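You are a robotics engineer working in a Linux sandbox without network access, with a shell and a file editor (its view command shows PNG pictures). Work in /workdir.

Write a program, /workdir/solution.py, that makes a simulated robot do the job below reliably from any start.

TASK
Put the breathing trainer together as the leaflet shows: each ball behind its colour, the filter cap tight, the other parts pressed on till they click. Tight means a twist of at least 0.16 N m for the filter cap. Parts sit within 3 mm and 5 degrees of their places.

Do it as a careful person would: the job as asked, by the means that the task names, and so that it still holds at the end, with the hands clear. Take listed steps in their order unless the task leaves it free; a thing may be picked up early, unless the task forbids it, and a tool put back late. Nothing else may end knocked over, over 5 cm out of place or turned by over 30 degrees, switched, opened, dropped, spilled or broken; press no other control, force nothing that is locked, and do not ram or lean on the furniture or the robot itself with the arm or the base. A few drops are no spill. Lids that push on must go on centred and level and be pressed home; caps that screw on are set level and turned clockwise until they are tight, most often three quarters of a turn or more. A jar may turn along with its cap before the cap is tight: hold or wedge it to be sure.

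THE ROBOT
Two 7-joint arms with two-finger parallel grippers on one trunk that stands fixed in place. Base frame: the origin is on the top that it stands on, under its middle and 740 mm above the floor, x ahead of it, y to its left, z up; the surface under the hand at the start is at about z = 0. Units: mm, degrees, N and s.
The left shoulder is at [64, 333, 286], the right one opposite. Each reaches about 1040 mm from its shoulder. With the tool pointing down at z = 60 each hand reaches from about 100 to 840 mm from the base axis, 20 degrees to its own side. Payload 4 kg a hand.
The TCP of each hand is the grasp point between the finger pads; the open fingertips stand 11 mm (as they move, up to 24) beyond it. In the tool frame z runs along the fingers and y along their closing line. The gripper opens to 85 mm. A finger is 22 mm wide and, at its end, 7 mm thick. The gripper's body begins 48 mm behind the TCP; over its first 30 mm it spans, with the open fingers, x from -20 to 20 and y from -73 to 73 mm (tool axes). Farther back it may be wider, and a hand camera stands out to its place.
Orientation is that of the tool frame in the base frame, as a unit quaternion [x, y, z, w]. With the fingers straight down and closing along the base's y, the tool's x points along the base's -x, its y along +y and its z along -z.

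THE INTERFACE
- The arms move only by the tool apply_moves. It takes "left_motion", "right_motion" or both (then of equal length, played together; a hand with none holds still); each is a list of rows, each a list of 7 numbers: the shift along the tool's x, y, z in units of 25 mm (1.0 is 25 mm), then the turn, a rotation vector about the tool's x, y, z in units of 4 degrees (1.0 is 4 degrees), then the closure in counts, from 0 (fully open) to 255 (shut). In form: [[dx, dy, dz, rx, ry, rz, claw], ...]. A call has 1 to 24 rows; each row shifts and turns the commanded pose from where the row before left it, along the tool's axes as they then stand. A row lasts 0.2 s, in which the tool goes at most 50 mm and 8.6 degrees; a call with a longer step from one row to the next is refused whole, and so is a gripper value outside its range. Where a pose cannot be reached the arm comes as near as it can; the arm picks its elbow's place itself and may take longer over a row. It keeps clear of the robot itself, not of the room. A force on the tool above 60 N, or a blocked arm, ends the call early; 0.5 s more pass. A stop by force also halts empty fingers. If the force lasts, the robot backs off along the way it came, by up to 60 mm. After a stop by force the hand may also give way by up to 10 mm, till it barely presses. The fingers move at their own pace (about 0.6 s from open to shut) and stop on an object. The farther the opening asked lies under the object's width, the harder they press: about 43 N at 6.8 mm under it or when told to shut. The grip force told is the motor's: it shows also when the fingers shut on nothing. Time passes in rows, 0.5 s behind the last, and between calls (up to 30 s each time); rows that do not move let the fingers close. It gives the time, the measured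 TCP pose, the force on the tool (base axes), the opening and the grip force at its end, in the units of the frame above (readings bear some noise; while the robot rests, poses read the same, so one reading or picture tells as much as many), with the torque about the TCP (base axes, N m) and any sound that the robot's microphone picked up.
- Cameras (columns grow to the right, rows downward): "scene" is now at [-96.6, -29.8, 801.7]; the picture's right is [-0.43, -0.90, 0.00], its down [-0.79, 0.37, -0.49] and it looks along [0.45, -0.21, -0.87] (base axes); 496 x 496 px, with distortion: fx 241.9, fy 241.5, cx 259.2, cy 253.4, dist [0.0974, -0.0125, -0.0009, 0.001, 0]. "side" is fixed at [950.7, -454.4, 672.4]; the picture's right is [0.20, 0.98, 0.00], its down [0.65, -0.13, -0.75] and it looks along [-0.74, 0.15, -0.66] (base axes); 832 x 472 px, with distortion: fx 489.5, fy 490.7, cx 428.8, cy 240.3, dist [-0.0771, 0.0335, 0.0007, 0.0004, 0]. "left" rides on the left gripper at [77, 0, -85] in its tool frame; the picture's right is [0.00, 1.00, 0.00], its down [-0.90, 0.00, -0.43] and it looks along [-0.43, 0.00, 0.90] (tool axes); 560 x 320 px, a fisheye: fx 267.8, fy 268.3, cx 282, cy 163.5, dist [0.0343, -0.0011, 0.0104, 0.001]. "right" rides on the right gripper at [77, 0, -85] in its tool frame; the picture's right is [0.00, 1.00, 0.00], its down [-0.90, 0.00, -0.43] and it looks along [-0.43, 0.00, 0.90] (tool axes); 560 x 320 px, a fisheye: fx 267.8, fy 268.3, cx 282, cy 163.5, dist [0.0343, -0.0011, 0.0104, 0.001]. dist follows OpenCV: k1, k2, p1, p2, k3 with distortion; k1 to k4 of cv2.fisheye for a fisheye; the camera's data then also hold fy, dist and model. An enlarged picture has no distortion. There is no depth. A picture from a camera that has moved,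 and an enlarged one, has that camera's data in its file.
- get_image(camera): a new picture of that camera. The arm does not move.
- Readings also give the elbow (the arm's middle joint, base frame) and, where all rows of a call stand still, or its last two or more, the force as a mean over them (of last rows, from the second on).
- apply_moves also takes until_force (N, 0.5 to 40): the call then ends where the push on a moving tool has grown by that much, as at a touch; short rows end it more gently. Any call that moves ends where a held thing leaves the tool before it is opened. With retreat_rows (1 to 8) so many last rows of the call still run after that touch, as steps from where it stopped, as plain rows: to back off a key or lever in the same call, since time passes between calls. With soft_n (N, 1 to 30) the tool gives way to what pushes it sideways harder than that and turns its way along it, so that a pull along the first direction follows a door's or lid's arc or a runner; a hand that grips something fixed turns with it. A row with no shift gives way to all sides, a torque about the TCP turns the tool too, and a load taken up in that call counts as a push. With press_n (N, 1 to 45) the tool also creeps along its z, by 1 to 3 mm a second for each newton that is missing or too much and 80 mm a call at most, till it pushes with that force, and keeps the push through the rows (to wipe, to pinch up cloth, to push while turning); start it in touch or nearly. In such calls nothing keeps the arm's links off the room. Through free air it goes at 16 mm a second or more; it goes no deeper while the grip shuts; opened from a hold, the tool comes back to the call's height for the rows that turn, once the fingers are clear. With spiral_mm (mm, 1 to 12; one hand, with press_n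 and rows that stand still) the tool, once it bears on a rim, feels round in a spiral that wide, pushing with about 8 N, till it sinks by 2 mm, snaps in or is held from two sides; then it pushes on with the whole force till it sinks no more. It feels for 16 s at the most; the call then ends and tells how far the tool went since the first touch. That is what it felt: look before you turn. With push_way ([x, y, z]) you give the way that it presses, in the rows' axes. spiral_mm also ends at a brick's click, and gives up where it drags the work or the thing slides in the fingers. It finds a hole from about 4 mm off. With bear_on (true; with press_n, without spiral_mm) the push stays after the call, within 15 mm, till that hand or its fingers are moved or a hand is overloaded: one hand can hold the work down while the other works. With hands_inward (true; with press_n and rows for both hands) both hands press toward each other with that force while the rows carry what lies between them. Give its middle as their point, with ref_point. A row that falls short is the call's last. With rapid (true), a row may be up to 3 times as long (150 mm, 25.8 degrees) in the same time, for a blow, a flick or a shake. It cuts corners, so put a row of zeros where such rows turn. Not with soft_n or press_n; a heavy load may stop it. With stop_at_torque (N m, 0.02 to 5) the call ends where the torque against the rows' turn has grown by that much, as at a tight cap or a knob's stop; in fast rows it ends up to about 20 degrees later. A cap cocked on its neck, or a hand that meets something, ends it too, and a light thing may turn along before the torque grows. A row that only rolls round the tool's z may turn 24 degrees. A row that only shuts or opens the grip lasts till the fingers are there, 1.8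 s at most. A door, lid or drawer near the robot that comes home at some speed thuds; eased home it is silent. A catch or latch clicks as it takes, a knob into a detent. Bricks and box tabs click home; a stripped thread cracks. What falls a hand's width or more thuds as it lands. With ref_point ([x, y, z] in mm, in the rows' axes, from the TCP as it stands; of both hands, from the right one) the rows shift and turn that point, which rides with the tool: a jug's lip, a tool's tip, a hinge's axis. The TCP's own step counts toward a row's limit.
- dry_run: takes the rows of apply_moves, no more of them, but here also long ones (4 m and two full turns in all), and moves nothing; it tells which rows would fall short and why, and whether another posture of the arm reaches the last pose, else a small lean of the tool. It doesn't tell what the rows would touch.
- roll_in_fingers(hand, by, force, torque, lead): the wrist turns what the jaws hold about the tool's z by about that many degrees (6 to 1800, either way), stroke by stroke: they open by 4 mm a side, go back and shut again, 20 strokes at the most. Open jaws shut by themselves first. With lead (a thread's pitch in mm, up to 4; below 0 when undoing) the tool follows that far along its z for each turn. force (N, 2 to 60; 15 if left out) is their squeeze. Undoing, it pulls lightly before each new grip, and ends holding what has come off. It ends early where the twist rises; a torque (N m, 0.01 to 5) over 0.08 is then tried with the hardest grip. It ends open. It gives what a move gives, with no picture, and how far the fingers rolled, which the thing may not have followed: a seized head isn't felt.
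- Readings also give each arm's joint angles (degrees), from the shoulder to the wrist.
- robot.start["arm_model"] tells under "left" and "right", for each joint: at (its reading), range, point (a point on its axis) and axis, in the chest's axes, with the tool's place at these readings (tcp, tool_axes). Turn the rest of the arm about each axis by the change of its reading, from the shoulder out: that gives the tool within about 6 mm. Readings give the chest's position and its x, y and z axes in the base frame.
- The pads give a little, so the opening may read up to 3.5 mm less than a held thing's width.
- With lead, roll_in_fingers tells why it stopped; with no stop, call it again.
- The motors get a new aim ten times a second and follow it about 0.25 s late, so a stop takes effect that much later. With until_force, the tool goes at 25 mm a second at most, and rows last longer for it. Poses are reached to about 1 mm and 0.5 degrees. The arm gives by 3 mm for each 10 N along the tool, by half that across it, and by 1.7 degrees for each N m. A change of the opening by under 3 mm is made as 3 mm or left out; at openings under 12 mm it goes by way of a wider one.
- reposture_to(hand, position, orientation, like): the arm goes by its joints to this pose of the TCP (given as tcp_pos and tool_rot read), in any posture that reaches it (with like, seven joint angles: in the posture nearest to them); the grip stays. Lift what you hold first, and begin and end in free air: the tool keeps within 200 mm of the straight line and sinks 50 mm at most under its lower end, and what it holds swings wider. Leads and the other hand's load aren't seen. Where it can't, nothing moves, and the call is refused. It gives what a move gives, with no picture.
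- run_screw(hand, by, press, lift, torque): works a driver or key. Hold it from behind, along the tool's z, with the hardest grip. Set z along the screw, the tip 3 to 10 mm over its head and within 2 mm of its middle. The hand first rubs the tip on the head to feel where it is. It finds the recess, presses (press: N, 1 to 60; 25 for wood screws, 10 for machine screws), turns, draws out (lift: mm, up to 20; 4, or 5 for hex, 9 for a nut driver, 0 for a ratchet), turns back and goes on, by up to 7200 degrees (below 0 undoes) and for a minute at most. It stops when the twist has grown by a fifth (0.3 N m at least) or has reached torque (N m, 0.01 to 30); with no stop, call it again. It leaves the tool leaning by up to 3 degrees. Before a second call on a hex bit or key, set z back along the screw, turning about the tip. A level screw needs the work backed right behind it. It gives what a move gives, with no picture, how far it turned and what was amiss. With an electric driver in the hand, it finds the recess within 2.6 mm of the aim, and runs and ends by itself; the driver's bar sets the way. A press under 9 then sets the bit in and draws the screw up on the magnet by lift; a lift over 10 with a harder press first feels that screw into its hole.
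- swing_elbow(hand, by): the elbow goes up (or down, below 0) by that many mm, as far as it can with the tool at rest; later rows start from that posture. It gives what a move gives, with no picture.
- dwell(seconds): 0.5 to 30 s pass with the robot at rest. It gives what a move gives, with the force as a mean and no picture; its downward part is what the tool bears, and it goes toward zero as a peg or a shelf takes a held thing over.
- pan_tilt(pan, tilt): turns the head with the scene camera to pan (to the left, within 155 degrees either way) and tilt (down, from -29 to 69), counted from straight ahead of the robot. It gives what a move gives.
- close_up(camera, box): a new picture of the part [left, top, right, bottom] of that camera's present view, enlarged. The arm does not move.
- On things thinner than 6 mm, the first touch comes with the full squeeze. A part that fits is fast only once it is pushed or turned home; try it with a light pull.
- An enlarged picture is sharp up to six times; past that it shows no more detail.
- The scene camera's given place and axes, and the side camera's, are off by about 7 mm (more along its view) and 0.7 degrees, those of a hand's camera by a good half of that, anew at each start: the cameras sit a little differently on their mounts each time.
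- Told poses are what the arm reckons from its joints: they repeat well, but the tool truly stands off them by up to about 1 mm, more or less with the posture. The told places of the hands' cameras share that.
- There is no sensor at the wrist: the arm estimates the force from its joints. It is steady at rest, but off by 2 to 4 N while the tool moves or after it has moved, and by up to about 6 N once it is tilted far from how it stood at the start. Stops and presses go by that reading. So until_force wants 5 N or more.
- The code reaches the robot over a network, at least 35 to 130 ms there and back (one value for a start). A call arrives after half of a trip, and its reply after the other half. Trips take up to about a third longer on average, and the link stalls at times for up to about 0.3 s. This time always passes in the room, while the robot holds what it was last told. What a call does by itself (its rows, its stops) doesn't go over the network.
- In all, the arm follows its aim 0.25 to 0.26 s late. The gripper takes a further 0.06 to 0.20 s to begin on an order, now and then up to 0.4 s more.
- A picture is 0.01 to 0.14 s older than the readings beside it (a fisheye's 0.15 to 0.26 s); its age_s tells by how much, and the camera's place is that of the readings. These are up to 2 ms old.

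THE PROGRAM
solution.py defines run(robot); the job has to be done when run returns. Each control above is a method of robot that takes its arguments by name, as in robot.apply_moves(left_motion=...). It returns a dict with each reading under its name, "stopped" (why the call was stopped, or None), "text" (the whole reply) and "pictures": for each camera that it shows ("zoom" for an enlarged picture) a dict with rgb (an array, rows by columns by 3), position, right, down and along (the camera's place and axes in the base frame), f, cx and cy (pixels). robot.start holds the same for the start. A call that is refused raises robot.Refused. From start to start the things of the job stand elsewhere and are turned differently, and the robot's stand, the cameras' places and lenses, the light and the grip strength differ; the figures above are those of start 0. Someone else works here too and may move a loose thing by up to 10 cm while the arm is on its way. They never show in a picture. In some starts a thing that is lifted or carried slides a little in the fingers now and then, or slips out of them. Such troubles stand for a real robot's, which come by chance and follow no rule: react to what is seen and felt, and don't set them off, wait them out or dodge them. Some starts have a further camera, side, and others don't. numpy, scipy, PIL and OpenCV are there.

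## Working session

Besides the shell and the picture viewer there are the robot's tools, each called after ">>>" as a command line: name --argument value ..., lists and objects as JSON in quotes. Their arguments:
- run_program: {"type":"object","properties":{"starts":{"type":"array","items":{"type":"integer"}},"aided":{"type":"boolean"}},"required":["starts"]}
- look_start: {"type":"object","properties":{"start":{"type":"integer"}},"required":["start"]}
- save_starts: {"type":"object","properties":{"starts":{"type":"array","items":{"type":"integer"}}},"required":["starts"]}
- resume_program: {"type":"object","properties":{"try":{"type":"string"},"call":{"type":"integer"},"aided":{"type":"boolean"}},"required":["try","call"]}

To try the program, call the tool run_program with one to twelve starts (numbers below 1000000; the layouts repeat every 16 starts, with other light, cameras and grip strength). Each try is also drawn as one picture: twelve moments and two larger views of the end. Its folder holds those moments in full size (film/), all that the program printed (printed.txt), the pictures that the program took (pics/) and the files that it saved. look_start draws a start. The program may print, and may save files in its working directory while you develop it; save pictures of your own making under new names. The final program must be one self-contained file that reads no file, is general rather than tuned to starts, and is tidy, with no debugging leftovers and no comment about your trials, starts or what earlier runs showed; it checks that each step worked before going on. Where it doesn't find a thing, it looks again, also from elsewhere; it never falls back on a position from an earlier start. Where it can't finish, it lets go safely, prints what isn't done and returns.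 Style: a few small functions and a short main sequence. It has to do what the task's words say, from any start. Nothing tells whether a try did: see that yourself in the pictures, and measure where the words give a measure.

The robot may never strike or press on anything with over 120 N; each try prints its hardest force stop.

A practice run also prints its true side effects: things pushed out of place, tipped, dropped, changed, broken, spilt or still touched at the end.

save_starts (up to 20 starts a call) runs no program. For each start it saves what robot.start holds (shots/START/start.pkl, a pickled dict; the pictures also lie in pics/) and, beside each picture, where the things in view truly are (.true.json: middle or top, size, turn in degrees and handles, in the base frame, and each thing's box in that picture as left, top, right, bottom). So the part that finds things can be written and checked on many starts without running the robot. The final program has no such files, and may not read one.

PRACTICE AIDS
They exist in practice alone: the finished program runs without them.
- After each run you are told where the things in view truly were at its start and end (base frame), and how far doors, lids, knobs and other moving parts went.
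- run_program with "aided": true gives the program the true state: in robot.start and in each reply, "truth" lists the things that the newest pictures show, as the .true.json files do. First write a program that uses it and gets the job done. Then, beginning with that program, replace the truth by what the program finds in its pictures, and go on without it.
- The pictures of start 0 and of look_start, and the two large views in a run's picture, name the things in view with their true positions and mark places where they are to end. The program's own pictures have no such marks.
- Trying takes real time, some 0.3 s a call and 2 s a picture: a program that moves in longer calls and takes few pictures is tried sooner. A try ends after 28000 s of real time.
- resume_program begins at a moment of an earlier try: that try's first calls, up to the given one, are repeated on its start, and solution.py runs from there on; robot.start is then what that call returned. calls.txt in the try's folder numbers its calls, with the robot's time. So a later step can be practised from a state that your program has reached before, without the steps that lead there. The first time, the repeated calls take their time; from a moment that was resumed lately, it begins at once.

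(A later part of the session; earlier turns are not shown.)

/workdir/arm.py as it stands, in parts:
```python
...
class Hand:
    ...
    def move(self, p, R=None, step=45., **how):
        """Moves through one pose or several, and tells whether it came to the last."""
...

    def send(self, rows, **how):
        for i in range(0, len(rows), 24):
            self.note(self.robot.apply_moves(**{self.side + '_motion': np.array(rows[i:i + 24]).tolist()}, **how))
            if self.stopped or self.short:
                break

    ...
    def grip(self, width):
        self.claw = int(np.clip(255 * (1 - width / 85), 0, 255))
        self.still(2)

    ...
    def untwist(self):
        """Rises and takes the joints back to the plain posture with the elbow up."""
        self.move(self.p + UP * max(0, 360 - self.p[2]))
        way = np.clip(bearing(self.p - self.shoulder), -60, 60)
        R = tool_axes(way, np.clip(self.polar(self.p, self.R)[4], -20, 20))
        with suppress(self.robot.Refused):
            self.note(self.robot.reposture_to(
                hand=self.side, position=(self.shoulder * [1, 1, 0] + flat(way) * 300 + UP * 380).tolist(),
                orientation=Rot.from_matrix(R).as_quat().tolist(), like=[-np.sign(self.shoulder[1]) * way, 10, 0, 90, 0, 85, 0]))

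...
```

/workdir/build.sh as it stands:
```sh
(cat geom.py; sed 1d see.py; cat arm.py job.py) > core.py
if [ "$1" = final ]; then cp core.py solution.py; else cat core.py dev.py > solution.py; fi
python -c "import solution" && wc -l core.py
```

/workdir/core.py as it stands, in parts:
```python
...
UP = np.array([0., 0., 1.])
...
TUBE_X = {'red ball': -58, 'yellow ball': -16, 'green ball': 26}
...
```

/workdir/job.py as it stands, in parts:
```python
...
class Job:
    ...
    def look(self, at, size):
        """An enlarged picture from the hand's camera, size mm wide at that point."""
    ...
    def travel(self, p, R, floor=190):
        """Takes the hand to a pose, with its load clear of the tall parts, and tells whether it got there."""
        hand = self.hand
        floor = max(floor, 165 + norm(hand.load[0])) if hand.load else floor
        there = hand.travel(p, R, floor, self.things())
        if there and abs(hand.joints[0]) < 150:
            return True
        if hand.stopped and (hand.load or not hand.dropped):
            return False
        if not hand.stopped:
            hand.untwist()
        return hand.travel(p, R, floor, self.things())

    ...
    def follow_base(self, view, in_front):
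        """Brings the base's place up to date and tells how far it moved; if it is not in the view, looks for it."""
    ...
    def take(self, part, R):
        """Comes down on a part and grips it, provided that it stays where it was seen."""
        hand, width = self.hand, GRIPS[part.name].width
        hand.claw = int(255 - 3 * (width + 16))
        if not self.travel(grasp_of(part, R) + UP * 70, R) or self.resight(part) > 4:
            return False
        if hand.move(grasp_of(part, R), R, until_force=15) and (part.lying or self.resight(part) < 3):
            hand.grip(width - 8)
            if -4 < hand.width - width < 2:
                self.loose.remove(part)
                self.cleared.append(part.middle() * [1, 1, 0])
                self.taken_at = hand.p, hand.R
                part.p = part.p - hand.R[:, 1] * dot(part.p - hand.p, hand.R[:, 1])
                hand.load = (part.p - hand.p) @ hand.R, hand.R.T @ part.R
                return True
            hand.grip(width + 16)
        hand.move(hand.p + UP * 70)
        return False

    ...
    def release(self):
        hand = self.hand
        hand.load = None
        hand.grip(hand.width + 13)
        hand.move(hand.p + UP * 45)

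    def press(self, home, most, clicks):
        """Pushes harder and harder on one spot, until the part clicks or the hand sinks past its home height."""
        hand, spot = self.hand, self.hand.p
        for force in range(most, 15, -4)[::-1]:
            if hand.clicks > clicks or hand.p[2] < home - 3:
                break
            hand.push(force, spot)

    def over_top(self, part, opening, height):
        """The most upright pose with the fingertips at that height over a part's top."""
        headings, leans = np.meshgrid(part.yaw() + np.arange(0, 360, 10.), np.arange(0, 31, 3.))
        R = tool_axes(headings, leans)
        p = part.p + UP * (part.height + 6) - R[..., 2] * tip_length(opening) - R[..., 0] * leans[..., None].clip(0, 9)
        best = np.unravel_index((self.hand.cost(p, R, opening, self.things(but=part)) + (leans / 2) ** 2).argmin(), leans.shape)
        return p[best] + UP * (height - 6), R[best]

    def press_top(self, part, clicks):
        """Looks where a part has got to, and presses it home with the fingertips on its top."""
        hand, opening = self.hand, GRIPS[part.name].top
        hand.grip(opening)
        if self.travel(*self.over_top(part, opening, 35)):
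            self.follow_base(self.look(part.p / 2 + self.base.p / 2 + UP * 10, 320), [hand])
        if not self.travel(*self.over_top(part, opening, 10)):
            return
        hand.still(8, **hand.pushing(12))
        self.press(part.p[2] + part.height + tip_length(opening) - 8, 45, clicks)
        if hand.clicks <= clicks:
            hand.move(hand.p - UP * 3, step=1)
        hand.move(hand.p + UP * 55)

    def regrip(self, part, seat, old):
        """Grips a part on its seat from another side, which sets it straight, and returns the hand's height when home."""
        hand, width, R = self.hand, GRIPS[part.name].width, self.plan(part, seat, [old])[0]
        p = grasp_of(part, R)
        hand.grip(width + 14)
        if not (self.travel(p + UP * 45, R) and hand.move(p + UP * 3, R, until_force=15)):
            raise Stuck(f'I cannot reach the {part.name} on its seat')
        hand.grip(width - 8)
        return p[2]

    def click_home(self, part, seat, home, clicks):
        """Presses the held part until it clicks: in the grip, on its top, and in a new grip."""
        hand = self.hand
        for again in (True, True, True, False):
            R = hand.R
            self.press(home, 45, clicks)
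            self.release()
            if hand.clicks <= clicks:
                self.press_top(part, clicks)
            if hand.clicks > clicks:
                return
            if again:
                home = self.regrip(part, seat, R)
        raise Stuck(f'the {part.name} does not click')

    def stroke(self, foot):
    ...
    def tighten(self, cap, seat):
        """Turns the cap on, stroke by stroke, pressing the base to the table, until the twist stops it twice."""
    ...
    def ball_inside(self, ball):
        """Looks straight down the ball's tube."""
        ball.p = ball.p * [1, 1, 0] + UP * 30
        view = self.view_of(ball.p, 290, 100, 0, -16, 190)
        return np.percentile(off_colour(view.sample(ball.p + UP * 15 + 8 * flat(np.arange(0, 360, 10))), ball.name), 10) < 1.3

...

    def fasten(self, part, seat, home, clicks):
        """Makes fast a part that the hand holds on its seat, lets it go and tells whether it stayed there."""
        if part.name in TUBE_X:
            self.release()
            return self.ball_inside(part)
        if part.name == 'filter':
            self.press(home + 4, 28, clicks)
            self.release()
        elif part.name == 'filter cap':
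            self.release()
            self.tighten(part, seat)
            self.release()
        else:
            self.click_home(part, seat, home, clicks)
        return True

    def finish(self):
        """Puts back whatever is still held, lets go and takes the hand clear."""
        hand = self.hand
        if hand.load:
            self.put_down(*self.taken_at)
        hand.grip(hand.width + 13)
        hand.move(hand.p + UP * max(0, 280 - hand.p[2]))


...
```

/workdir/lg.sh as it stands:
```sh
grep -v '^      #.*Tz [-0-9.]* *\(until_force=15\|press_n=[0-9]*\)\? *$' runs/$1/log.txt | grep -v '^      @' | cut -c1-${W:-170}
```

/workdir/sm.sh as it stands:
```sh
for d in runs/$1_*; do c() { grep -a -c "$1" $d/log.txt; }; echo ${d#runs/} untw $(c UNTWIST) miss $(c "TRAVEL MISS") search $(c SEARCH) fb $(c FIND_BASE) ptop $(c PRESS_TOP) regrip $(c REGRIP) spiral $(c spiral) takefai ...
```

```bash
cd /workdir && sh sm.sh 030; awk '/== tube/,0' runs/030_start48/log.txt | cut -c1-230 | head -90
```

```text
030_start42 untw 8 miss 7 search 1 fb 0 ptop 1 regrip 0 spiral 0 takefail 0 ballin 3 thud 3 left 0
030_start48 untw 1 miss 0 search 1 fb 0 ptop 4 regrip 3 spiral 0 takefail 0 ballin 0 thud 0 left 0
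030_start50 untw 2 miss 1 search 2 fb 0 ptop 0 regrip 0 spiral 0 takefail 0 ballin 3 thud 3 left 1
030_start51 untw 2 miss 0 search 1 fb 0 ptop 0 regrip 0 spiral 0 takefail 0 ballin 3 thud 3 left 0
030_start53 untw 1 miss 1 search 5 fb 0 ptop 0 regrip 0 spiral 0 takefail 3 ballin 3 thud 1 left 1
030_start54 untw 6 miss 6 search 2 fb 0 ptop 0 regrip 0 spiral 0 takefail 1 ballin 3 thud 0 left 0
030_start55 untw 1 miss 0 search 1 fb 0 ptop 0 regrip 0 spiral 2 takefail 0 ballin 3 thud 1 left 0
030_start58 untw 7 miss 7 search 1 fb 0 ptop 0 regrip 0 spiral 0 takefail 0 ballin 3 thud 1 left 0
030_start61 untw 4 miss 3 search 2 fb 0 ptop 0 regrip 0 spiral 0 takefail 1 ballin 3 thud 2 left 0
030_start63 untw 2 miss 0 search 1 fb 0 ptop 0 regrip 0 spiral 0 takefail 0 ballin 3 thud 2 left 0
030_start68 untw 3 miss 3 search 1 fb 0 ptop 0 regrip 0 spiral 1 takefail 0 ballin 3 thud 2 left 0
030_start74 untw 6 miss 6 search 2 fb 0 ptop 1 regrip 0 spiral 0 takefail 1 ballin 3 thud 0 left 0
== tube #136 cpu 65
  plan tube H30 L15 -> H14 L15 cost 0.0
      @ [ 322. -157.  170.] H30 L15 J[ 42  22  13 110  -6  64   4]
    #140 conf tube 0.74 q0.69 [ 317.7 -157.1    0. ] 0.0 err[ 0.7 -0.1 -0.5] tilt0
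      #141 t327.8 [ 321.  -155.4   99.7] w 48.8 0.1 F [-0.2 -1.2  2.1] Tz 0.14 until_force=15
    #143 conf tube 0.64 q0.65 [ 317.2 -157.1    0. ] 0.0 err[ 0.2 -0.1 -0.5] tilt0
      @ [ 219. -295.  160.] H14 L15 J[ 30   6  19 135  -1  54   4]
    inhand8 tube q0.52 fwd 0.0 side -0.5 z 0.5 pitch -0.5 err[-0.2  0.5  0.5] tilt0
    inhand2 tube q0.53 fwd 0.1 side -0.4 z 0.3 pitch -0.4 err[-0.4  0.4  0.4] tilt0
    #148 conf base 0.90 q0.73 [ 253.  -347.4   -0. ] -22.4 err[-0.  -0.4 -0. ] tilt0
    inhand8 tube q0.53 fwd -0.3 side 0.2 z 0.2 pitch -0.1 err[-0.   0.5  0.4] tilt0
    inhand2 tube q0.53 fwd -0.2 side 0.2 z 0.0 pitch -0.0 err[-0.2  0.4  0.3] tilt0
    #151 conf base 0.91 q0.73 [ 253.  -347.4    0. ] -22.4 err[ 0.  -0.4  0. ] tilt0
  aim [ 213.7 -300.4  119.7]
      #153 t341.8 [ 213.7 -300.5  121.3] w 31.2 38.8 F [ 0.2  0.3 10. ] Tz 0.17 press_n=12
      #154 t343.0 [ 213.8 -300.5  121.2] w 31.2 38.3 F [ 0.1  0.  16.1] Tz 0.18 press_n=17
      #155 t344.2 [ 214.  -300.7  121.1] w 31.2 38.0 F [-0.1  0.1 22.3] Tz 0.14 press_n=21
      #156 t345.4 [ 213.8 -300.8  121. ] w 31.2 37.9 F [ 0.7  0.1 25.8] Tz 0.14 press_n=25
      #157 t346.7 [ 213.3 -300.2  120.1] w 31.2 38.9 F [-0.8 -0.5 26.1] Tz 0.08 press_n=29 heard: snap
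== tube #159 cpu 66
  plan tube H70 L10 -> H-12 L10 cost 0.1
      @ [ 128. -141.  170.] H70 L10 J[ 62   6  -8 131   1  53  -1]
    #163 conf tube 0.61 q0.69 [ 125.8 -142.6    0. ] 0.0 err[-0.2 -0.6 -0.5] tilt0
      #164 t358.2 [ 126.2 -140.6   99.5] w 48.0 0.1 F [ 0.9 -1.7  3.7] Tz 0.07 until_force=15
    #166 conf tube 0.68 q0.68 [ 125.7 -142.9    0. ] 0.0 err[-0.3 -0.9 -0.5] tilt0
      @ [ 250. -317.  160.] H-12 L10 J[ 27   5  30 135  -6  50  -6]
    inhand8 tube q0.55 fwd -1.2 side -0.2 z 0.4 pitch -0.2 err[0.5 0.7 0.3] tilt0
    inhand2 tube q0.53 fwd -0.7 side -0.2 z 0.0 pitch -0.3 err[ 0.1  0.8 -0.1] tilt0
    #171 conf base 0.84 q0.63 [ 253.1 -347.     0. ] -22.5 err[0.1 0.  0. ] tilt0
  aim [ 250.3 -317.5  119.8]
      #173 t372.8 [ 250.8 -317.6  121. ] w 32.0 38.7 F [-1.1  1.1 12.5] Tz 0.16 press_n=12
      #174 t374.0 [ 250.9 -317.6  120.9] w 32.0 38.7 F [-1.5  1.1 15.8] Tz 0.17 press_n=17
      #175 t375.2 [ 250.8 -317.7  120.9] w 32.0 38.4 F [-1.4  0.7 21.8] Tz 0.21 press_n=21
      #176 t376.5 [ 250.9 -317.5  120.8] w 32.0 38.6 F [-1.5  0.4 25. ] Tz 0.19 press_n=25
      #177 t377.7 [ 251.2 -317.7  120.7] w 32.0 38.8 F [-2.   0.7 30.5] Tz 0.18 press_n=29
      #178 t378.9 [ 252.1 -318.4  119.8] w 32.0 38.2 F [-0.9  0.6 30. ] Tz 0.25 press_n=33
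      #179 t380.1 [ 250.7 -317.8  117.3] w 31.6 38.4 F [-0.6  0.4 35.6] Tz 0.21 press_n=37
      #180 t381.3 [ 250.8 -317.2  111.3] w 31.6 38.0 F [-1.3 -1.4 28.5] Tz 0.18 press_n=41
      @ [ 249. -316.  184.] H-22 L0 J[ 29  -7  23 139   4  48 -31]
    #187 conf base 0.82 q0.50 [ 253.3 -346.8    0.2] -22.5 err[0.3 0.2 0.2] tilt0
      @ [ 248. -317.  160.] H-22 L0 J[ 28  -3  24 142   2  41 -28]
      #190 t394.3 [ 249.3 -316.1  157.3] w 31.6 48.1 F [-0.6 -0.1 10.6] Tz 0.02 press_n=12
      #191 t395.5 [ 249.6 -316.1  157.3] w 31.6 46.6 F [-1.1 -0.5 16.6] Tz 0.02 press_n=17
      #192 t396.7 [ 249.5 -316.3  157.3] w 31.6 47.2 F [-1.1 -0.2 22.2] Tz 0.03 press_n=21
      #193 t398.0 [ 250.3 -315.9  157.4] w 31.6 47.7 F [-1.6 -0.6 25.2] Tz 0.02 press_n=25
      #194 t399.2 [ 250.5 -316.4  157.4] w 31.6 47.5 F [-0.8 -0.2 30.7] Tz 0.0 press_n=29
      #195 t400.4 [ 249.7 -316.6  157.3] w 31.6 47.3 F [ 0.2 -0.3 33.1] Tz 0.05 press_n=33
      #196 t401.7 [ 249.8 -316.1  157.3] w 31.6 47.6 F [-0.3 -0.9 36.1] Tz 0.0 press_n=37
      #197 t402.9 [ 250.1 -316.2  157.3] w 31.6 48.2 F [-0.7 -0.6 41.7] Tz -0.03 press_n=41
      #198 t404.1 [ 250.1 -316.3  157.3] w 31.6 47.4 F [-0.9 -0.3 44.6] Tz -0.02 press_n=45
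  PRESS_TOP
  plan tube H-42 L10 -> H-12 L10 cost 0.7
      @ [ 250. -318.  165.] H-42 L10 J[ 14   3  21 136  -9  50 -29]
      #204 t412.8 [ 251.1 -319.   123.2] w 46.0 0.0 F [-0.5 -1.1  3.1] Tz 0.11 until_force=15
  REGRIP
      #206 t415.4 [ 251.1 -318.8  115.3] w 24.0 0.1 F [ 0.9 -0.6  2.9] Tz 0.15 press_n=17
      @ [ 248. -316.  183.] H-22 L0 J[ 19  -6  14 138   2  48 -30]
    #213 conf base 0.83 q0.54 [ 253.4 -346.6    0.1] -22.5 err[0.4 0.4 0.1] tilt0
      @ [ 249. -316.  159.] H-23 L0 J[ 19  -3  14 142   1  41 -28]
      #216 t426.9 [ 248.2 -316.4  144.9] w 22.8 0.1 F [ 0.3 -1.8  3.3] Tz 0.19 press_n=12
      #217 t428.1 [ 248.8 -316.1  137.2] w 22.8 0.0 F [0.4 0.  2.7] Tz 0.17 press_n=17
  PRESS_TOP
  plan tube H-3 L10 -> H-13 L10 cost 0.3
      @ [ 251. -317.  164.] H-3 L10 J[ 18   5  17 134  -2  52  -2]
      #223 t437.0 [ 251.3 -316.8  123.8] w 46.0 0.0 F [0.4 0.1 1.8] Tz 0.12 until_force=15
  REGRIP
      #225 t439.6 [ 251.3 -317.1  113.8] w 24.0 0.0 F [-0.3 -0.6  1.8] Tz 0.17 press_n=17
      @ [ 248. -316.  184.] H-23 L0 J[ 18  -7  12 138   2  48 -30]
    #232 conf base 0.83 q0.54 [ 253.4 -346.5    0.1] -22.5 err[0.4 0.5 0.1] tilt0
      @ [ 249. -317.  159.] H-23 L0 J[ 17  -3  13 142   1  41 -27]
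      #235 t451.2 [ 248.9 -316.5  142.5] w 22.8 0.1 F [ 0.6 -0.5  1.7] Tz 0.18 press_n=12
      #236 t452.5 [ 248.6 -316.4  131.6] w 22.8 0.0 F [ 0.2 -0.1  2.9] Tz 0.17 press_n=17
  PRESS_TOP
  plan tube H-43 L10 -> H-13 L10 cost 0.7
      @ [ 250. -319.  165.] H-43 L10 J[  5   3  12 136  -8  50 -30]
      #242 t461.0 [ 250.7 -317.8  122.8] w 46.0 0.0 F [0.  0.4 3.5] Tz 0.16 until_force=15
  REGRIP
      #244 t463.4 [ 250.1 -318.2  114. ] w 24.0 0.1 F [ 1.  -0.3  2.7] Tz 0.25 press_n=17
      @ [ 248. -317.  184.] H-23 L0 J[ 10  -6   6 138   1  48 -27]
    #251 conf base 0.84 q0.55 [ 253.4 -346.8    0.2] -22.5 err[0.4 0.2 0.2] tilt0
      @ [ 249. -316.  159.] H-22 L0 J[ 10  -2   6 141   0  41 -27]
      #254 t474.9 [ 249.3 -316.3  146.7] w 22.8 0.0 F [-0.1 -2.   3.2] Tz 0.07 press_n=12
      #255 t476.1 [ 249.1 -316.2  138.4] w 22.8 0.0 F [-0.4 -1.6  2.8] Tz 0.07 press_n=17
      #256 t477.3 [ 249.6 -316.   127.2] w 22.8 0.0 F [-0.3 -0.9  2.6] Tz 0.09 press_n=21
  PRESS_TOP
      @ [ 241. -346.  293.] H0 L-6 J[ -1 -22   4 126   1  70   4]
END clicks 1 cpu 67.941290475
```

```bash
cd /workdir && for s in 50 53; do echo "---- $s"; sh lg.sh 030_start$s | grep -a -B6 -A22 "left the tool" | cut -c1-200; done
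```

```text
---- 50
  aim [ 368.8 -335.2  118.8]
      #277 t518.2 [ 369.4 -335.9  118.6] w 18.7 37.2 F [-1.4 -3.4 19.6] Tz 0.09 press_n=21 heard: snap
== bridge #279 cpu 59
  plan bridge H-39 L0 -> H-32 L0 cost 0.0
    #283 conf bridge 0.97 q0.89 [ 573.4 -478.7    0. ] -38.9 err[-0.6  0.3  0.1] tilt0
    #286 conf bridge 0.96 q0.81 [ 573.4 -478.7    0. ] -38.9 err[-0.6  0.3  0.1] tilt0
      #288 t533.6 [ 454.6 -366.   198.3] w 30.0 0.0 F [ 0.8 -0.6  0.3] Tz 0.04 heard: thud stopped in row 9 (right hand): the held thing left the tool; the commanded pose
  TRAVEL MISS [ 454.6 -366.   198.3] [ 316.4 -302.5  188.1] H-32 L0 J[ 16  20  28 106 -11  57 -19]
  aim None
    #294 cand bridge 0.95 [ 510.3 -409.7    0. ] -36 err[0.3 0.3 0.2] tilt0
  SEARCH ['bridge']
  plan bridge H-36 L0 -> H-32 L0 cost 0.0
    #298 conf bridge 0.97 q0.89 [ 509.8 -409.9    0. ] -36.0 err[-0.2  0.1  0.1] tilt0
    #301 conf bridge 0.96 q0.80 [ 509.5 -410.1    0. ] -36.1 err[-0.5 -0.1  0.1] tilt0
    inhand8 bridge q0.60 fwd 0.6 side 0.9 z -0.9 pitch -1.0 err[-1.1 -0.5 -0.7] tilt0
    inhand2 bridge q0.55 fwd 0.1 side 0.6 z 0.1 pitch -0.3 err[-0.6 -0.5  0.4] tilt0
    #306 conf base 0.89 q0.69 [ 303.8 -323.6    0.4] -32.6 err[ 0.8 -0.6  0.4] tilt0
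  aim [ 318.4 -301.3  150.5]
      #313 t565.9 [ 318.5 -301.1  150.1] w 37.9 51.2 F [-4.  -3.4 31.1] Tz 0.02 press_n=33 heard: snap
== connector #315 cpu 61
  plan connector H30 L0 -> H57 L0 cost 0.0
    #319 conf connector 0.90 q0.71 [ 556.9 -556.6    0. ] 0.0 err[-0.1 -0.6  0. ] tilt0
    #322 conf connector 0.80 q0.74 [ 556.5 -557.     0. ] 0.0 err[-0.5 -1.   0. ] tilt0
    inhand8 connector q0.64 fwd -0.3 side 0.8 z 0.2 pitch 0.3 err[ 0.7 -1.1 -0.3] tilt0
    inhand2 connector q0.61 fwd -0.1 side 0.8 z 0.1 pitch 0.1 err[ 0.5 -1.2 -0.4] tilt0
    #327 conf base 0.87 q0.53 [ 303.9 -323.     0.7] -32.2 err[-0.1 -0.   0.7] tilt0
  aim [ 337.3 -377.3   98.3]
      #331 t593.5 [ 337.3 -378.2  101.1] w 22.3 51.1 F [-1.4 -2.4 13. ] Tz 0.1 press_n=21 heard: snap
== mouthpiece #333 cpu 62
---- 53
  aim [ 296.7 -422.   140.1]
      #359 t663.8 [ 297.9 -422.1  140. ] w 17.9 53.9 F [-4.1  4.3 29.8] Tz -0.21 press_n=33 heard: snap
== dust cap #361 cpu 87
  plan dust cap H-40 L5 -> H11 L5 cost 0.0
    #365 conf dust cap 0.95 q0.92 [ 392.8 -637.5    0. ] 0.0 err[-0.2  0.5 -0.5] tilt0
    #368 conf dust cap 0.95 q0.88 [ 392.5 -637.6    0. ] 0.0 err[-0.5  0.4 -0.5] tilt0
      #370 t681.5 [ 362.6 -520.2  193.4] w 16.0 0.1 F [-1.9  0.4  0.7] Tz -0.07 heard: thud stopped in row 10 (right hand): the held thing left the tool; the commanded po
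  TRAVEL MISS [ 362.6 -520.2  193.4] [ 297.9 -422.5  184. ] H11 L5 J[  6  22  50 110 -17  61  36]
  aim None
    #376 cand dust cap LYING 0.82 [ 466.6 -412.1   12. ] -96 err[ 1.1 -0.3  0. ] tilt90
  SEARCH ['dust cap']
    #380 conf dust cap 0.95 q0.70 [ 466.5 -412.    12. ] -95.5 err[ 1.1 -0.3  0. ] tilt90
  take dust cap lying True at [ 459.  -411.5   12. ] H-6 L15 True
      #385 t706.8 [ 460.2 -406.7   28. ] w 24.0 52.9 F [-2.9 -0.4  0.3] Tz 0.04 until_force=6 stopped in row 1 (right hand): the force on the tool changed by as much as w
  put [ 459.9 -406.5   28.4] H-100 L15
    #391 cand dust cap LYING 0.80 [ 459.9 -419.5   12. ] 171 err[ 0.2 -1.1  0. ] tilt90
  SEARCH ['dust cap']
    #395 conf dust cap 0.93 q0.80 [ 460.5 -420.7   12. ] 171.1 err[ 0.7 -2.3  0. ] tilt90
  take dust cap lying True at [ 461.1 -413.2   12. ] H81 L40 True
      #400 t740.8 [ 614.1 -442.5   25.8] w 24.0 52.8 F [-3.7  0.6  2.8] Tz -0.26 until_force=6
  put [ 613.9 -442.3   26.7] H80 L-50
    #406 cand dust cap 0.85 [ 617.2 -427.4    0. ] 0 err[ 0.2 -0.4 -0.5] tilt0
    #406 cand dust cap LYING 0.52 [ 620.2 -436.7   12. ] -162 err[ 0.9 -2.5  4. ] tilt0
  SEARCH ['dust cap']
  plan dust cap H-130 L5 -> H11 L5 cost 0.0
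    #410 conf dust cap 0.96 q0.93 [ 616.9 -426.7    0. ] 0.0 err[-0.1  0.3 -0.5] tilt0
    #413 conf dust cap 0.95 q0.89 [ 617.3 -426.4    0. ] 0.0 err[ 0.3  0.6 -0.5] tilt0
    inhand8 dust cap q0.79 fwd 0.2 side 0.1 z -0.1 pitch -0.6 err[-1.  -0.2 -1.4] tilt0
    inhand2 dust cap q0.78 fwd 0.0 side 0.1 z 0.0 pitch -0.1 err[-0.9 -0.2 -1.3] tilt0
```

```bash
cd /workdir && for s in 55 68; do echo "---- $s"; grep -a -B12 -A3 "spiral" runs/030_start$s/log.txt | cut -c1-200; done; sh lg.sh 030_start53 | grep -a -B3 -A3 "  take " | cut -c1-160
```

```text
---- 55
    inhand8 filter q0.62 fwd 1.2 side 0.3 z -0.7 pitch -0.0 err[-0.2 -0.2 -0.1] tilt0
    inhand2 filter q0.58 fwd 0.4 side 0.1 z 0.1 pitch -0.1 err[ 0.6 -0.1  0.7] tilt0
    #56 conf base 0.93 q0.81 [ 252.1 -297.6    0.1] -23.7 err[0.1 0.4 0.1] tilt0
  aim [ 295.4 -346.5   62. ]
      #58 t134.0 [ 295.8 -346.4   70.3] w 21.9 45.1 F [1.8 1.6 4.5] Tz 0.09 press_n=12
    inhand8 filter q0.56 fwd 0.9 side -0.2 z -1.7 pitch 0.5 err[-1.1  0.5 -1.1] tilt0
    inhand2 filter q0.52 fwd -0.1 side -0.3 z -0.3 pitch -0.1 err[0.  0.5 0.3] tilt0
    #61 conf base 0.93 q0.79 [ 257.6 -301.8   -0.1] -22.6 err[ 0.6  0.2 -0.1] tilt0
    inhand8 filter q0.61 fwd 0.7 side 0.1 z -0.8 pitch 0.1 err[-0.  -0.5 -0.7] tilt0
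    inhand2 filter q0.58 fwd 0.1 side 0.0 z -0.1 pitch -0.1 err[ 0.6 -0.4  0. ] tilt0
    #64 conf base 0.93 q0.80 [ 257.4 -301.7   -0.1] -22.6 err[ 0.4  0.3 -0.1] tilt0
  aim [ 301.7 -350.    62.3]
      #66 t142.2 [ 301.9 -349.6   61.7] w 21.9 44.7 F [-1.4 -1.6  2.5] Tz 0.12 spiral_mm=4 press_n=16 the right tool went since the first touch: [0.1, 0.3, -9.1] stopped in row 13 (right hand): it san
== filter cap #68 cpu 51
  plan filter cap H-40 L5 -> H-3 L5 cost 0.1
      @ [ 378. -384.  102.] H-40 L5 J[ -4  24  10 122 -10  39 -18]
--
      #322 t573.4 [ 303.  -553.    48.3] w 33.3 0.1 F [-0.3 -0.2  2.4] Tz 0.19 until_force=15
    #324 conf mouthpiece 0.91 q0.68 [ 303.2 -553.9    0. ] 0.0 err[-0.8  0.1  0.2] tilt0
      @ [ 301. -352.  181.] H61 L0 J[ 24   1  30 133  -1  46  68]
    inhand8 mouthpiece q0.61 fwd -0.2 side 0.0 z -2.8 pitch 0.1 err[ 0.2 -0.4  0.3] tilt0
    inhand2 mouthpiece q0.51 fwd -1.0 side -0.0 z -0.8 pitch -0.4 err[0.5 0.4 2.3] tilt0
    #329 conf base 0.92 q0.68 [ 254.8 -307.2   -0. ] -18.7 err[-0.2 -0.2 -0. ] tilt0
  aim [ 300.3 -353.2  141.4]
      #331 t586.8 [ 301.1 -353.7  150.9] w 17.7 29.1 F [ 0.9 -0.3 11.6] Tz 0.12 press_n=12
    inhand8 mouthpiece q0.56 fwd -2.1 side -0.4 z -1.2 pitch 3.7 err[-0.1  0.2  0.7] tilt5
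    inhand2 mouthpiece q0.42 fwd -0.4 side -0.3 z -0.3 pitch -0.5 err[-0.2 -0.2  1.7] tilt5
    #334 conf base 0.92 q0.64 [ 255.  -306.4    0.1] -18.8 err[1.  0.6 0.1] tilt0
  aim [ 300.5 -353.1  141.7]
      #336 t607.1 [ 300.6 -350.3  148.2] w 17.7 29.4 F [-1.5 -0.4  9.7] Tz 0.11 spiral_mm=4 press_n=16 the right tool went since the first touch: [-0.6, 2.0, -3.9]
      #337 t608.3 [ 301.6 -351.   147.9] w 17.7 29.5 F [-3.2 -0.1 18.3] Tz 0.05 press_n=17
      #338 t609.5 [ 301.5 -350.8  147.8] w 17.7 29.7 F [-2. -1. 21.] Tz 0.08 press_n=21
      #339 t610.7 [ 301.9 -349.9  147. ] w 17.7 28.9 F [-0.8 -1.7 24.8] Tz 0.03 press_n=25
---- 68
    inhand8 filter q0.54 fwd -1.8 side -0.3 z 1.3 pitch 2.1 err[2.1 0.4 0.9] tilt0
    inhand2 filter q0.47 fwd -0.1 side -0.0 z 0.2 pitch 0.4 err[ 0.7  0.4 -0.2] tilt0
    #91 conf base 0.92 q0.77 [230.6 302.8   0.1] -158.1 err[ 0.6 -0.2  0.1] tilt0
  aim [172.6 306.3  63.4]
      #93 t231.0 [172.7 306.3  69.1] w 22.1 45.5 F [2.3 0.6 5.4] Tz 0.27 press_n=12
    inhand8 filter q0.55 fwd -1.1 side -0.5 z 0.5 pitch 1.3 err[0.9 0.5 1.1] tilt0
    inhand2 filter q0.55 fwd -0.2 side -0.3 z -0.0 pitch 0.2 err[0.2 0.4 0.6] tilt0
    #96 conf base 0.92 q0.77 [226.8 302.3  -0. ] -157.9 err[-0.2  0.3 -0. ] tilt0
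    inhand8 filter q0.50 fwd -0.7 side -0.4 z 0.5 pitch 0.9 err[1.4 1.  0.8] tilt0
    inhand2 filter q0.49 fwd -0.1 side -0.1 z 0.0 pitch 0.2 err[0.9 0.8 0.4] tilt0
    #99 conf base 0.92 q0.76 [227.  302.6  -0.1] -157.9 err[-0.   0.6 -0.1] tilt0
  aim [168.6 305.4  63.2]
      #101 t239.2 [168.8 305.3  62.5] w 22.1 45.2 F [2.7 0.5 1.2] Tz 0.22 spiral_mm=4 press_n=16 the left tool went since the first touch: [-0.3, -0.1, -9.2] stopped in row 13 (left hand): it sank and
== filter cap #103 cpu 60
  plan filter cap H-50 L30 -> H-8 L30 cost 0.8
      @ [ 52. 173. 104.] H-50 L30 J[ 44  31 -37 133   4  48 -35]
  plan pipe H30 L0 -> H-38 L0 cost 0.0
    #273 conf pipe 0.68 q0.76 [ 462.  -459.5    0. ] 0.0 err[ 0.  -0.5 -0.5] tilt0
    #276 conf pipe 0.07 q0.70 [ 461.6 -459.5    0. ] 0.0 err[-0.4 -0.5 -0.5] tilt0
  take pipe lying False at [ 461.6 -459.5   52.5] H30 L0 False
    #281 cand pipe 0.87 [ 461.9 -459.3    0. ] 0 err[-0.1 -0.3 -0.5] tilt0
    #281 cand pipe LYING 0.35 [ 209.3 -556.7    9.5] 70 err[-203.2 -115.2  -43.5] tilt0
  SEARCH ['pipe']
--
    #376 cand dust cap LYING 0.82 [ 466.6 -412.1   12. ] -96 err[ 1.1 -0.3  0. ] tilt90
  SEARCH ['dust cap']
    #380 conf dust cap 0.95 q0.70 [ 466.5 -412.    12. ] -95.5 err[ 1.1 -0.3  0. ] tilt90
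  take dust cap lying True at [ 459.  -411.5   12. ] H-6 L15 True
      #385 t706.8 [ 460.2 -406.7   28. ] w 24.0 52.9 F [-2.9 -0.4  0.3] Tz 0.04 until_force=6 stopped in row 1 (right hand): the force on the tool changed by as
  put [ 459.9 -406.5   28.4] H-100 L15
    #391 cand dust cap LYING 0.80 [ 459.9 -419.5   12. ] 171 err[ 0.2 -1.1  0. ] tilt90
  SEARCH ['dust cap']
    #395 conf dust cap 0.93 q0.80 [ 460.5 -420.7   12. ] 171.1 err[ 0.7 -2.3  0. ] tilt90
  take dust cap lying True at [ 461.1 -413.2   12. ] H81 L40 True
      #400 t740.8 [ 614.1 -442.5   25.8] w 24.0 52.8 F [-3.7  0.6  2.8] Tz -0.26 until_force=6
  put [ 613.9 -442.3   26.7] H80 L-50
    #406 cand dust cap 0.85 [ 617.2 -427.4    0. ] 0 err[ 0.2 -0.4 -0.5] tilt0
```

```bash
cd /workdir && python - <<'E'
s=open('job.py').read()
def rep(a,b):
    global s
    assert a in s, a
    s=s.replace(a,b)
rep('''        hand.grip(opening)
        if self.travel(*self.over_top(part, opening, 35)):
            self.follow_base(self.look(part.p / 2 + self.base.p / 2 + UP * 10, 320), [hand])
        if not''','''        if not self.travel(*self.over_top(part, opening, 40)):
            return
        hand.grip(opening)
        self.follow_base(self.look(part.p / 2 + self.base.p / 2 + UP * 10, 320), [hand])
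        if not''')
rep('''        hand.move(hand.p + UP * 55)
''','''        hand.rise(45)
''')
rep('''        hand.grip(hand.width + 13)
        hand.move(hand.p + UP * 45)
''','''        hand.grip(hand.width + 13)
        hand.rise(45)
''')
rep('''        hand.move(hand.p + UP * 70)
''','''        hand.rise(70)
''')
rep('''        hand.move(hand.p + UP * max(0, 280 - hand.p[2]))''','''        hand.rise(280 - hand.p[2])''')
rep('''returns the hand's height when home."""
        hand, width, R''','''returns the hand's height when home; None if it is gone."""
        hand, width, R''')
rep('''        hand.grip(width - 8)
        return p[2]
''','''        hand.grip(width - 8)
        return p[2] if hand.width > width - 5 else None
''')
rep('''        """Presses the held part until it clicks: in the grip, on its top, and in a new grip."""
        hand = self.hand
        for again in (True, True, True, False):
            R = hand.R
''','''        """Presses the held part until it clicks: in the grip, on its top, and in a new grip. False if it fell off."""
        hand, R = self.hand, self.hand.R
        for attempt in range(4):
            if attempt:
                home, R = self.regrip(part, seat, R), hand.R
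            if home is None:
                return False
''')
rep('''                return
            if again:
                home = self.regrip(part, seat, R)
''','''                return True
''')
i,j=s.index("    def fasten(self"),s.index("    def finish(self")
s=s[:i]+'''    def fasten(self, part, seat, home, clicks):
        """Makes fast a part that the hand holds on its seat, lets it go and tells whether it stayed there."""
        if part.name in TUBE_X:
            self.release()
            return self.ball_inside(part)
        if part.name == 'filter':
            self.press(home + 4, 28, clicks)
        elif part.name == 'filter cap':
            self.release()
            self.tighten(part, seat)
        else:
            return self.click_home(part, seat, home, clicks)
        self.release()
        return True

'''+s[j:]
open('job.py','w').write(s)
s=open('arm.py').read()
rep('''    def send(self''','''    def rise(self, by):
        """Goes straight up; a second time if the first only took a push off."""
        goal = self.p + UP * max(0, by)
        if not self.move(goal) and not self.stopped:
            self.move(goal)

    def send(self''')
rep("        self.move(self.p + UP * max(0, 360 - self.p[2]))\n","        self.rise(360 - self.p[2])\n")
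open('arm.py','w').write(s)
E
sh build.sh; sed -n '/def regrip/,/def stroke/p' job.py
```

```text
1035 core.py
    def regrip(self, part, seat, old):
        """Grips a part on its seat from another side, which sets it straight, and returns the hand's height when home; None if it is gone."""
        hand, width, R = self.hand, GRIPS[part.name].width, self.plan(part, seat, [old])[0]
        p = grasp_of(part, R)
        hand.grip(width + 14)
        if not (self.travel(p + UP * 45, R) and hand.move(p + UP * 3, R, until_force=15)):
            raise Stuck(f'I cannot reach the {part.name} on its seat')
        hand.grip(width - 8)
        return p[2] if hand.width > width - 5 else None

    def click_home(self, part, seat, home, clicks):
        """Presses the held part until it clicks: in the grip, on its top, and in a new grip. False if it fell off."""
        hand, R = self.hand, self.hand.R
        for attempt in range(4):
            if attempt:
                home, R = self.regrip(part, seat, R), hand.R
            if home is None:
                return False
            self.press(home, 45, clicks)
            self.release()
            if hand.clicks <= clicks:
                self.press_top(part, clicks)
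            if hand.clicks > clicks:
                return True
        raise Stuck(f'the {part.name} does not click')

    def stroke(self, foot):
```

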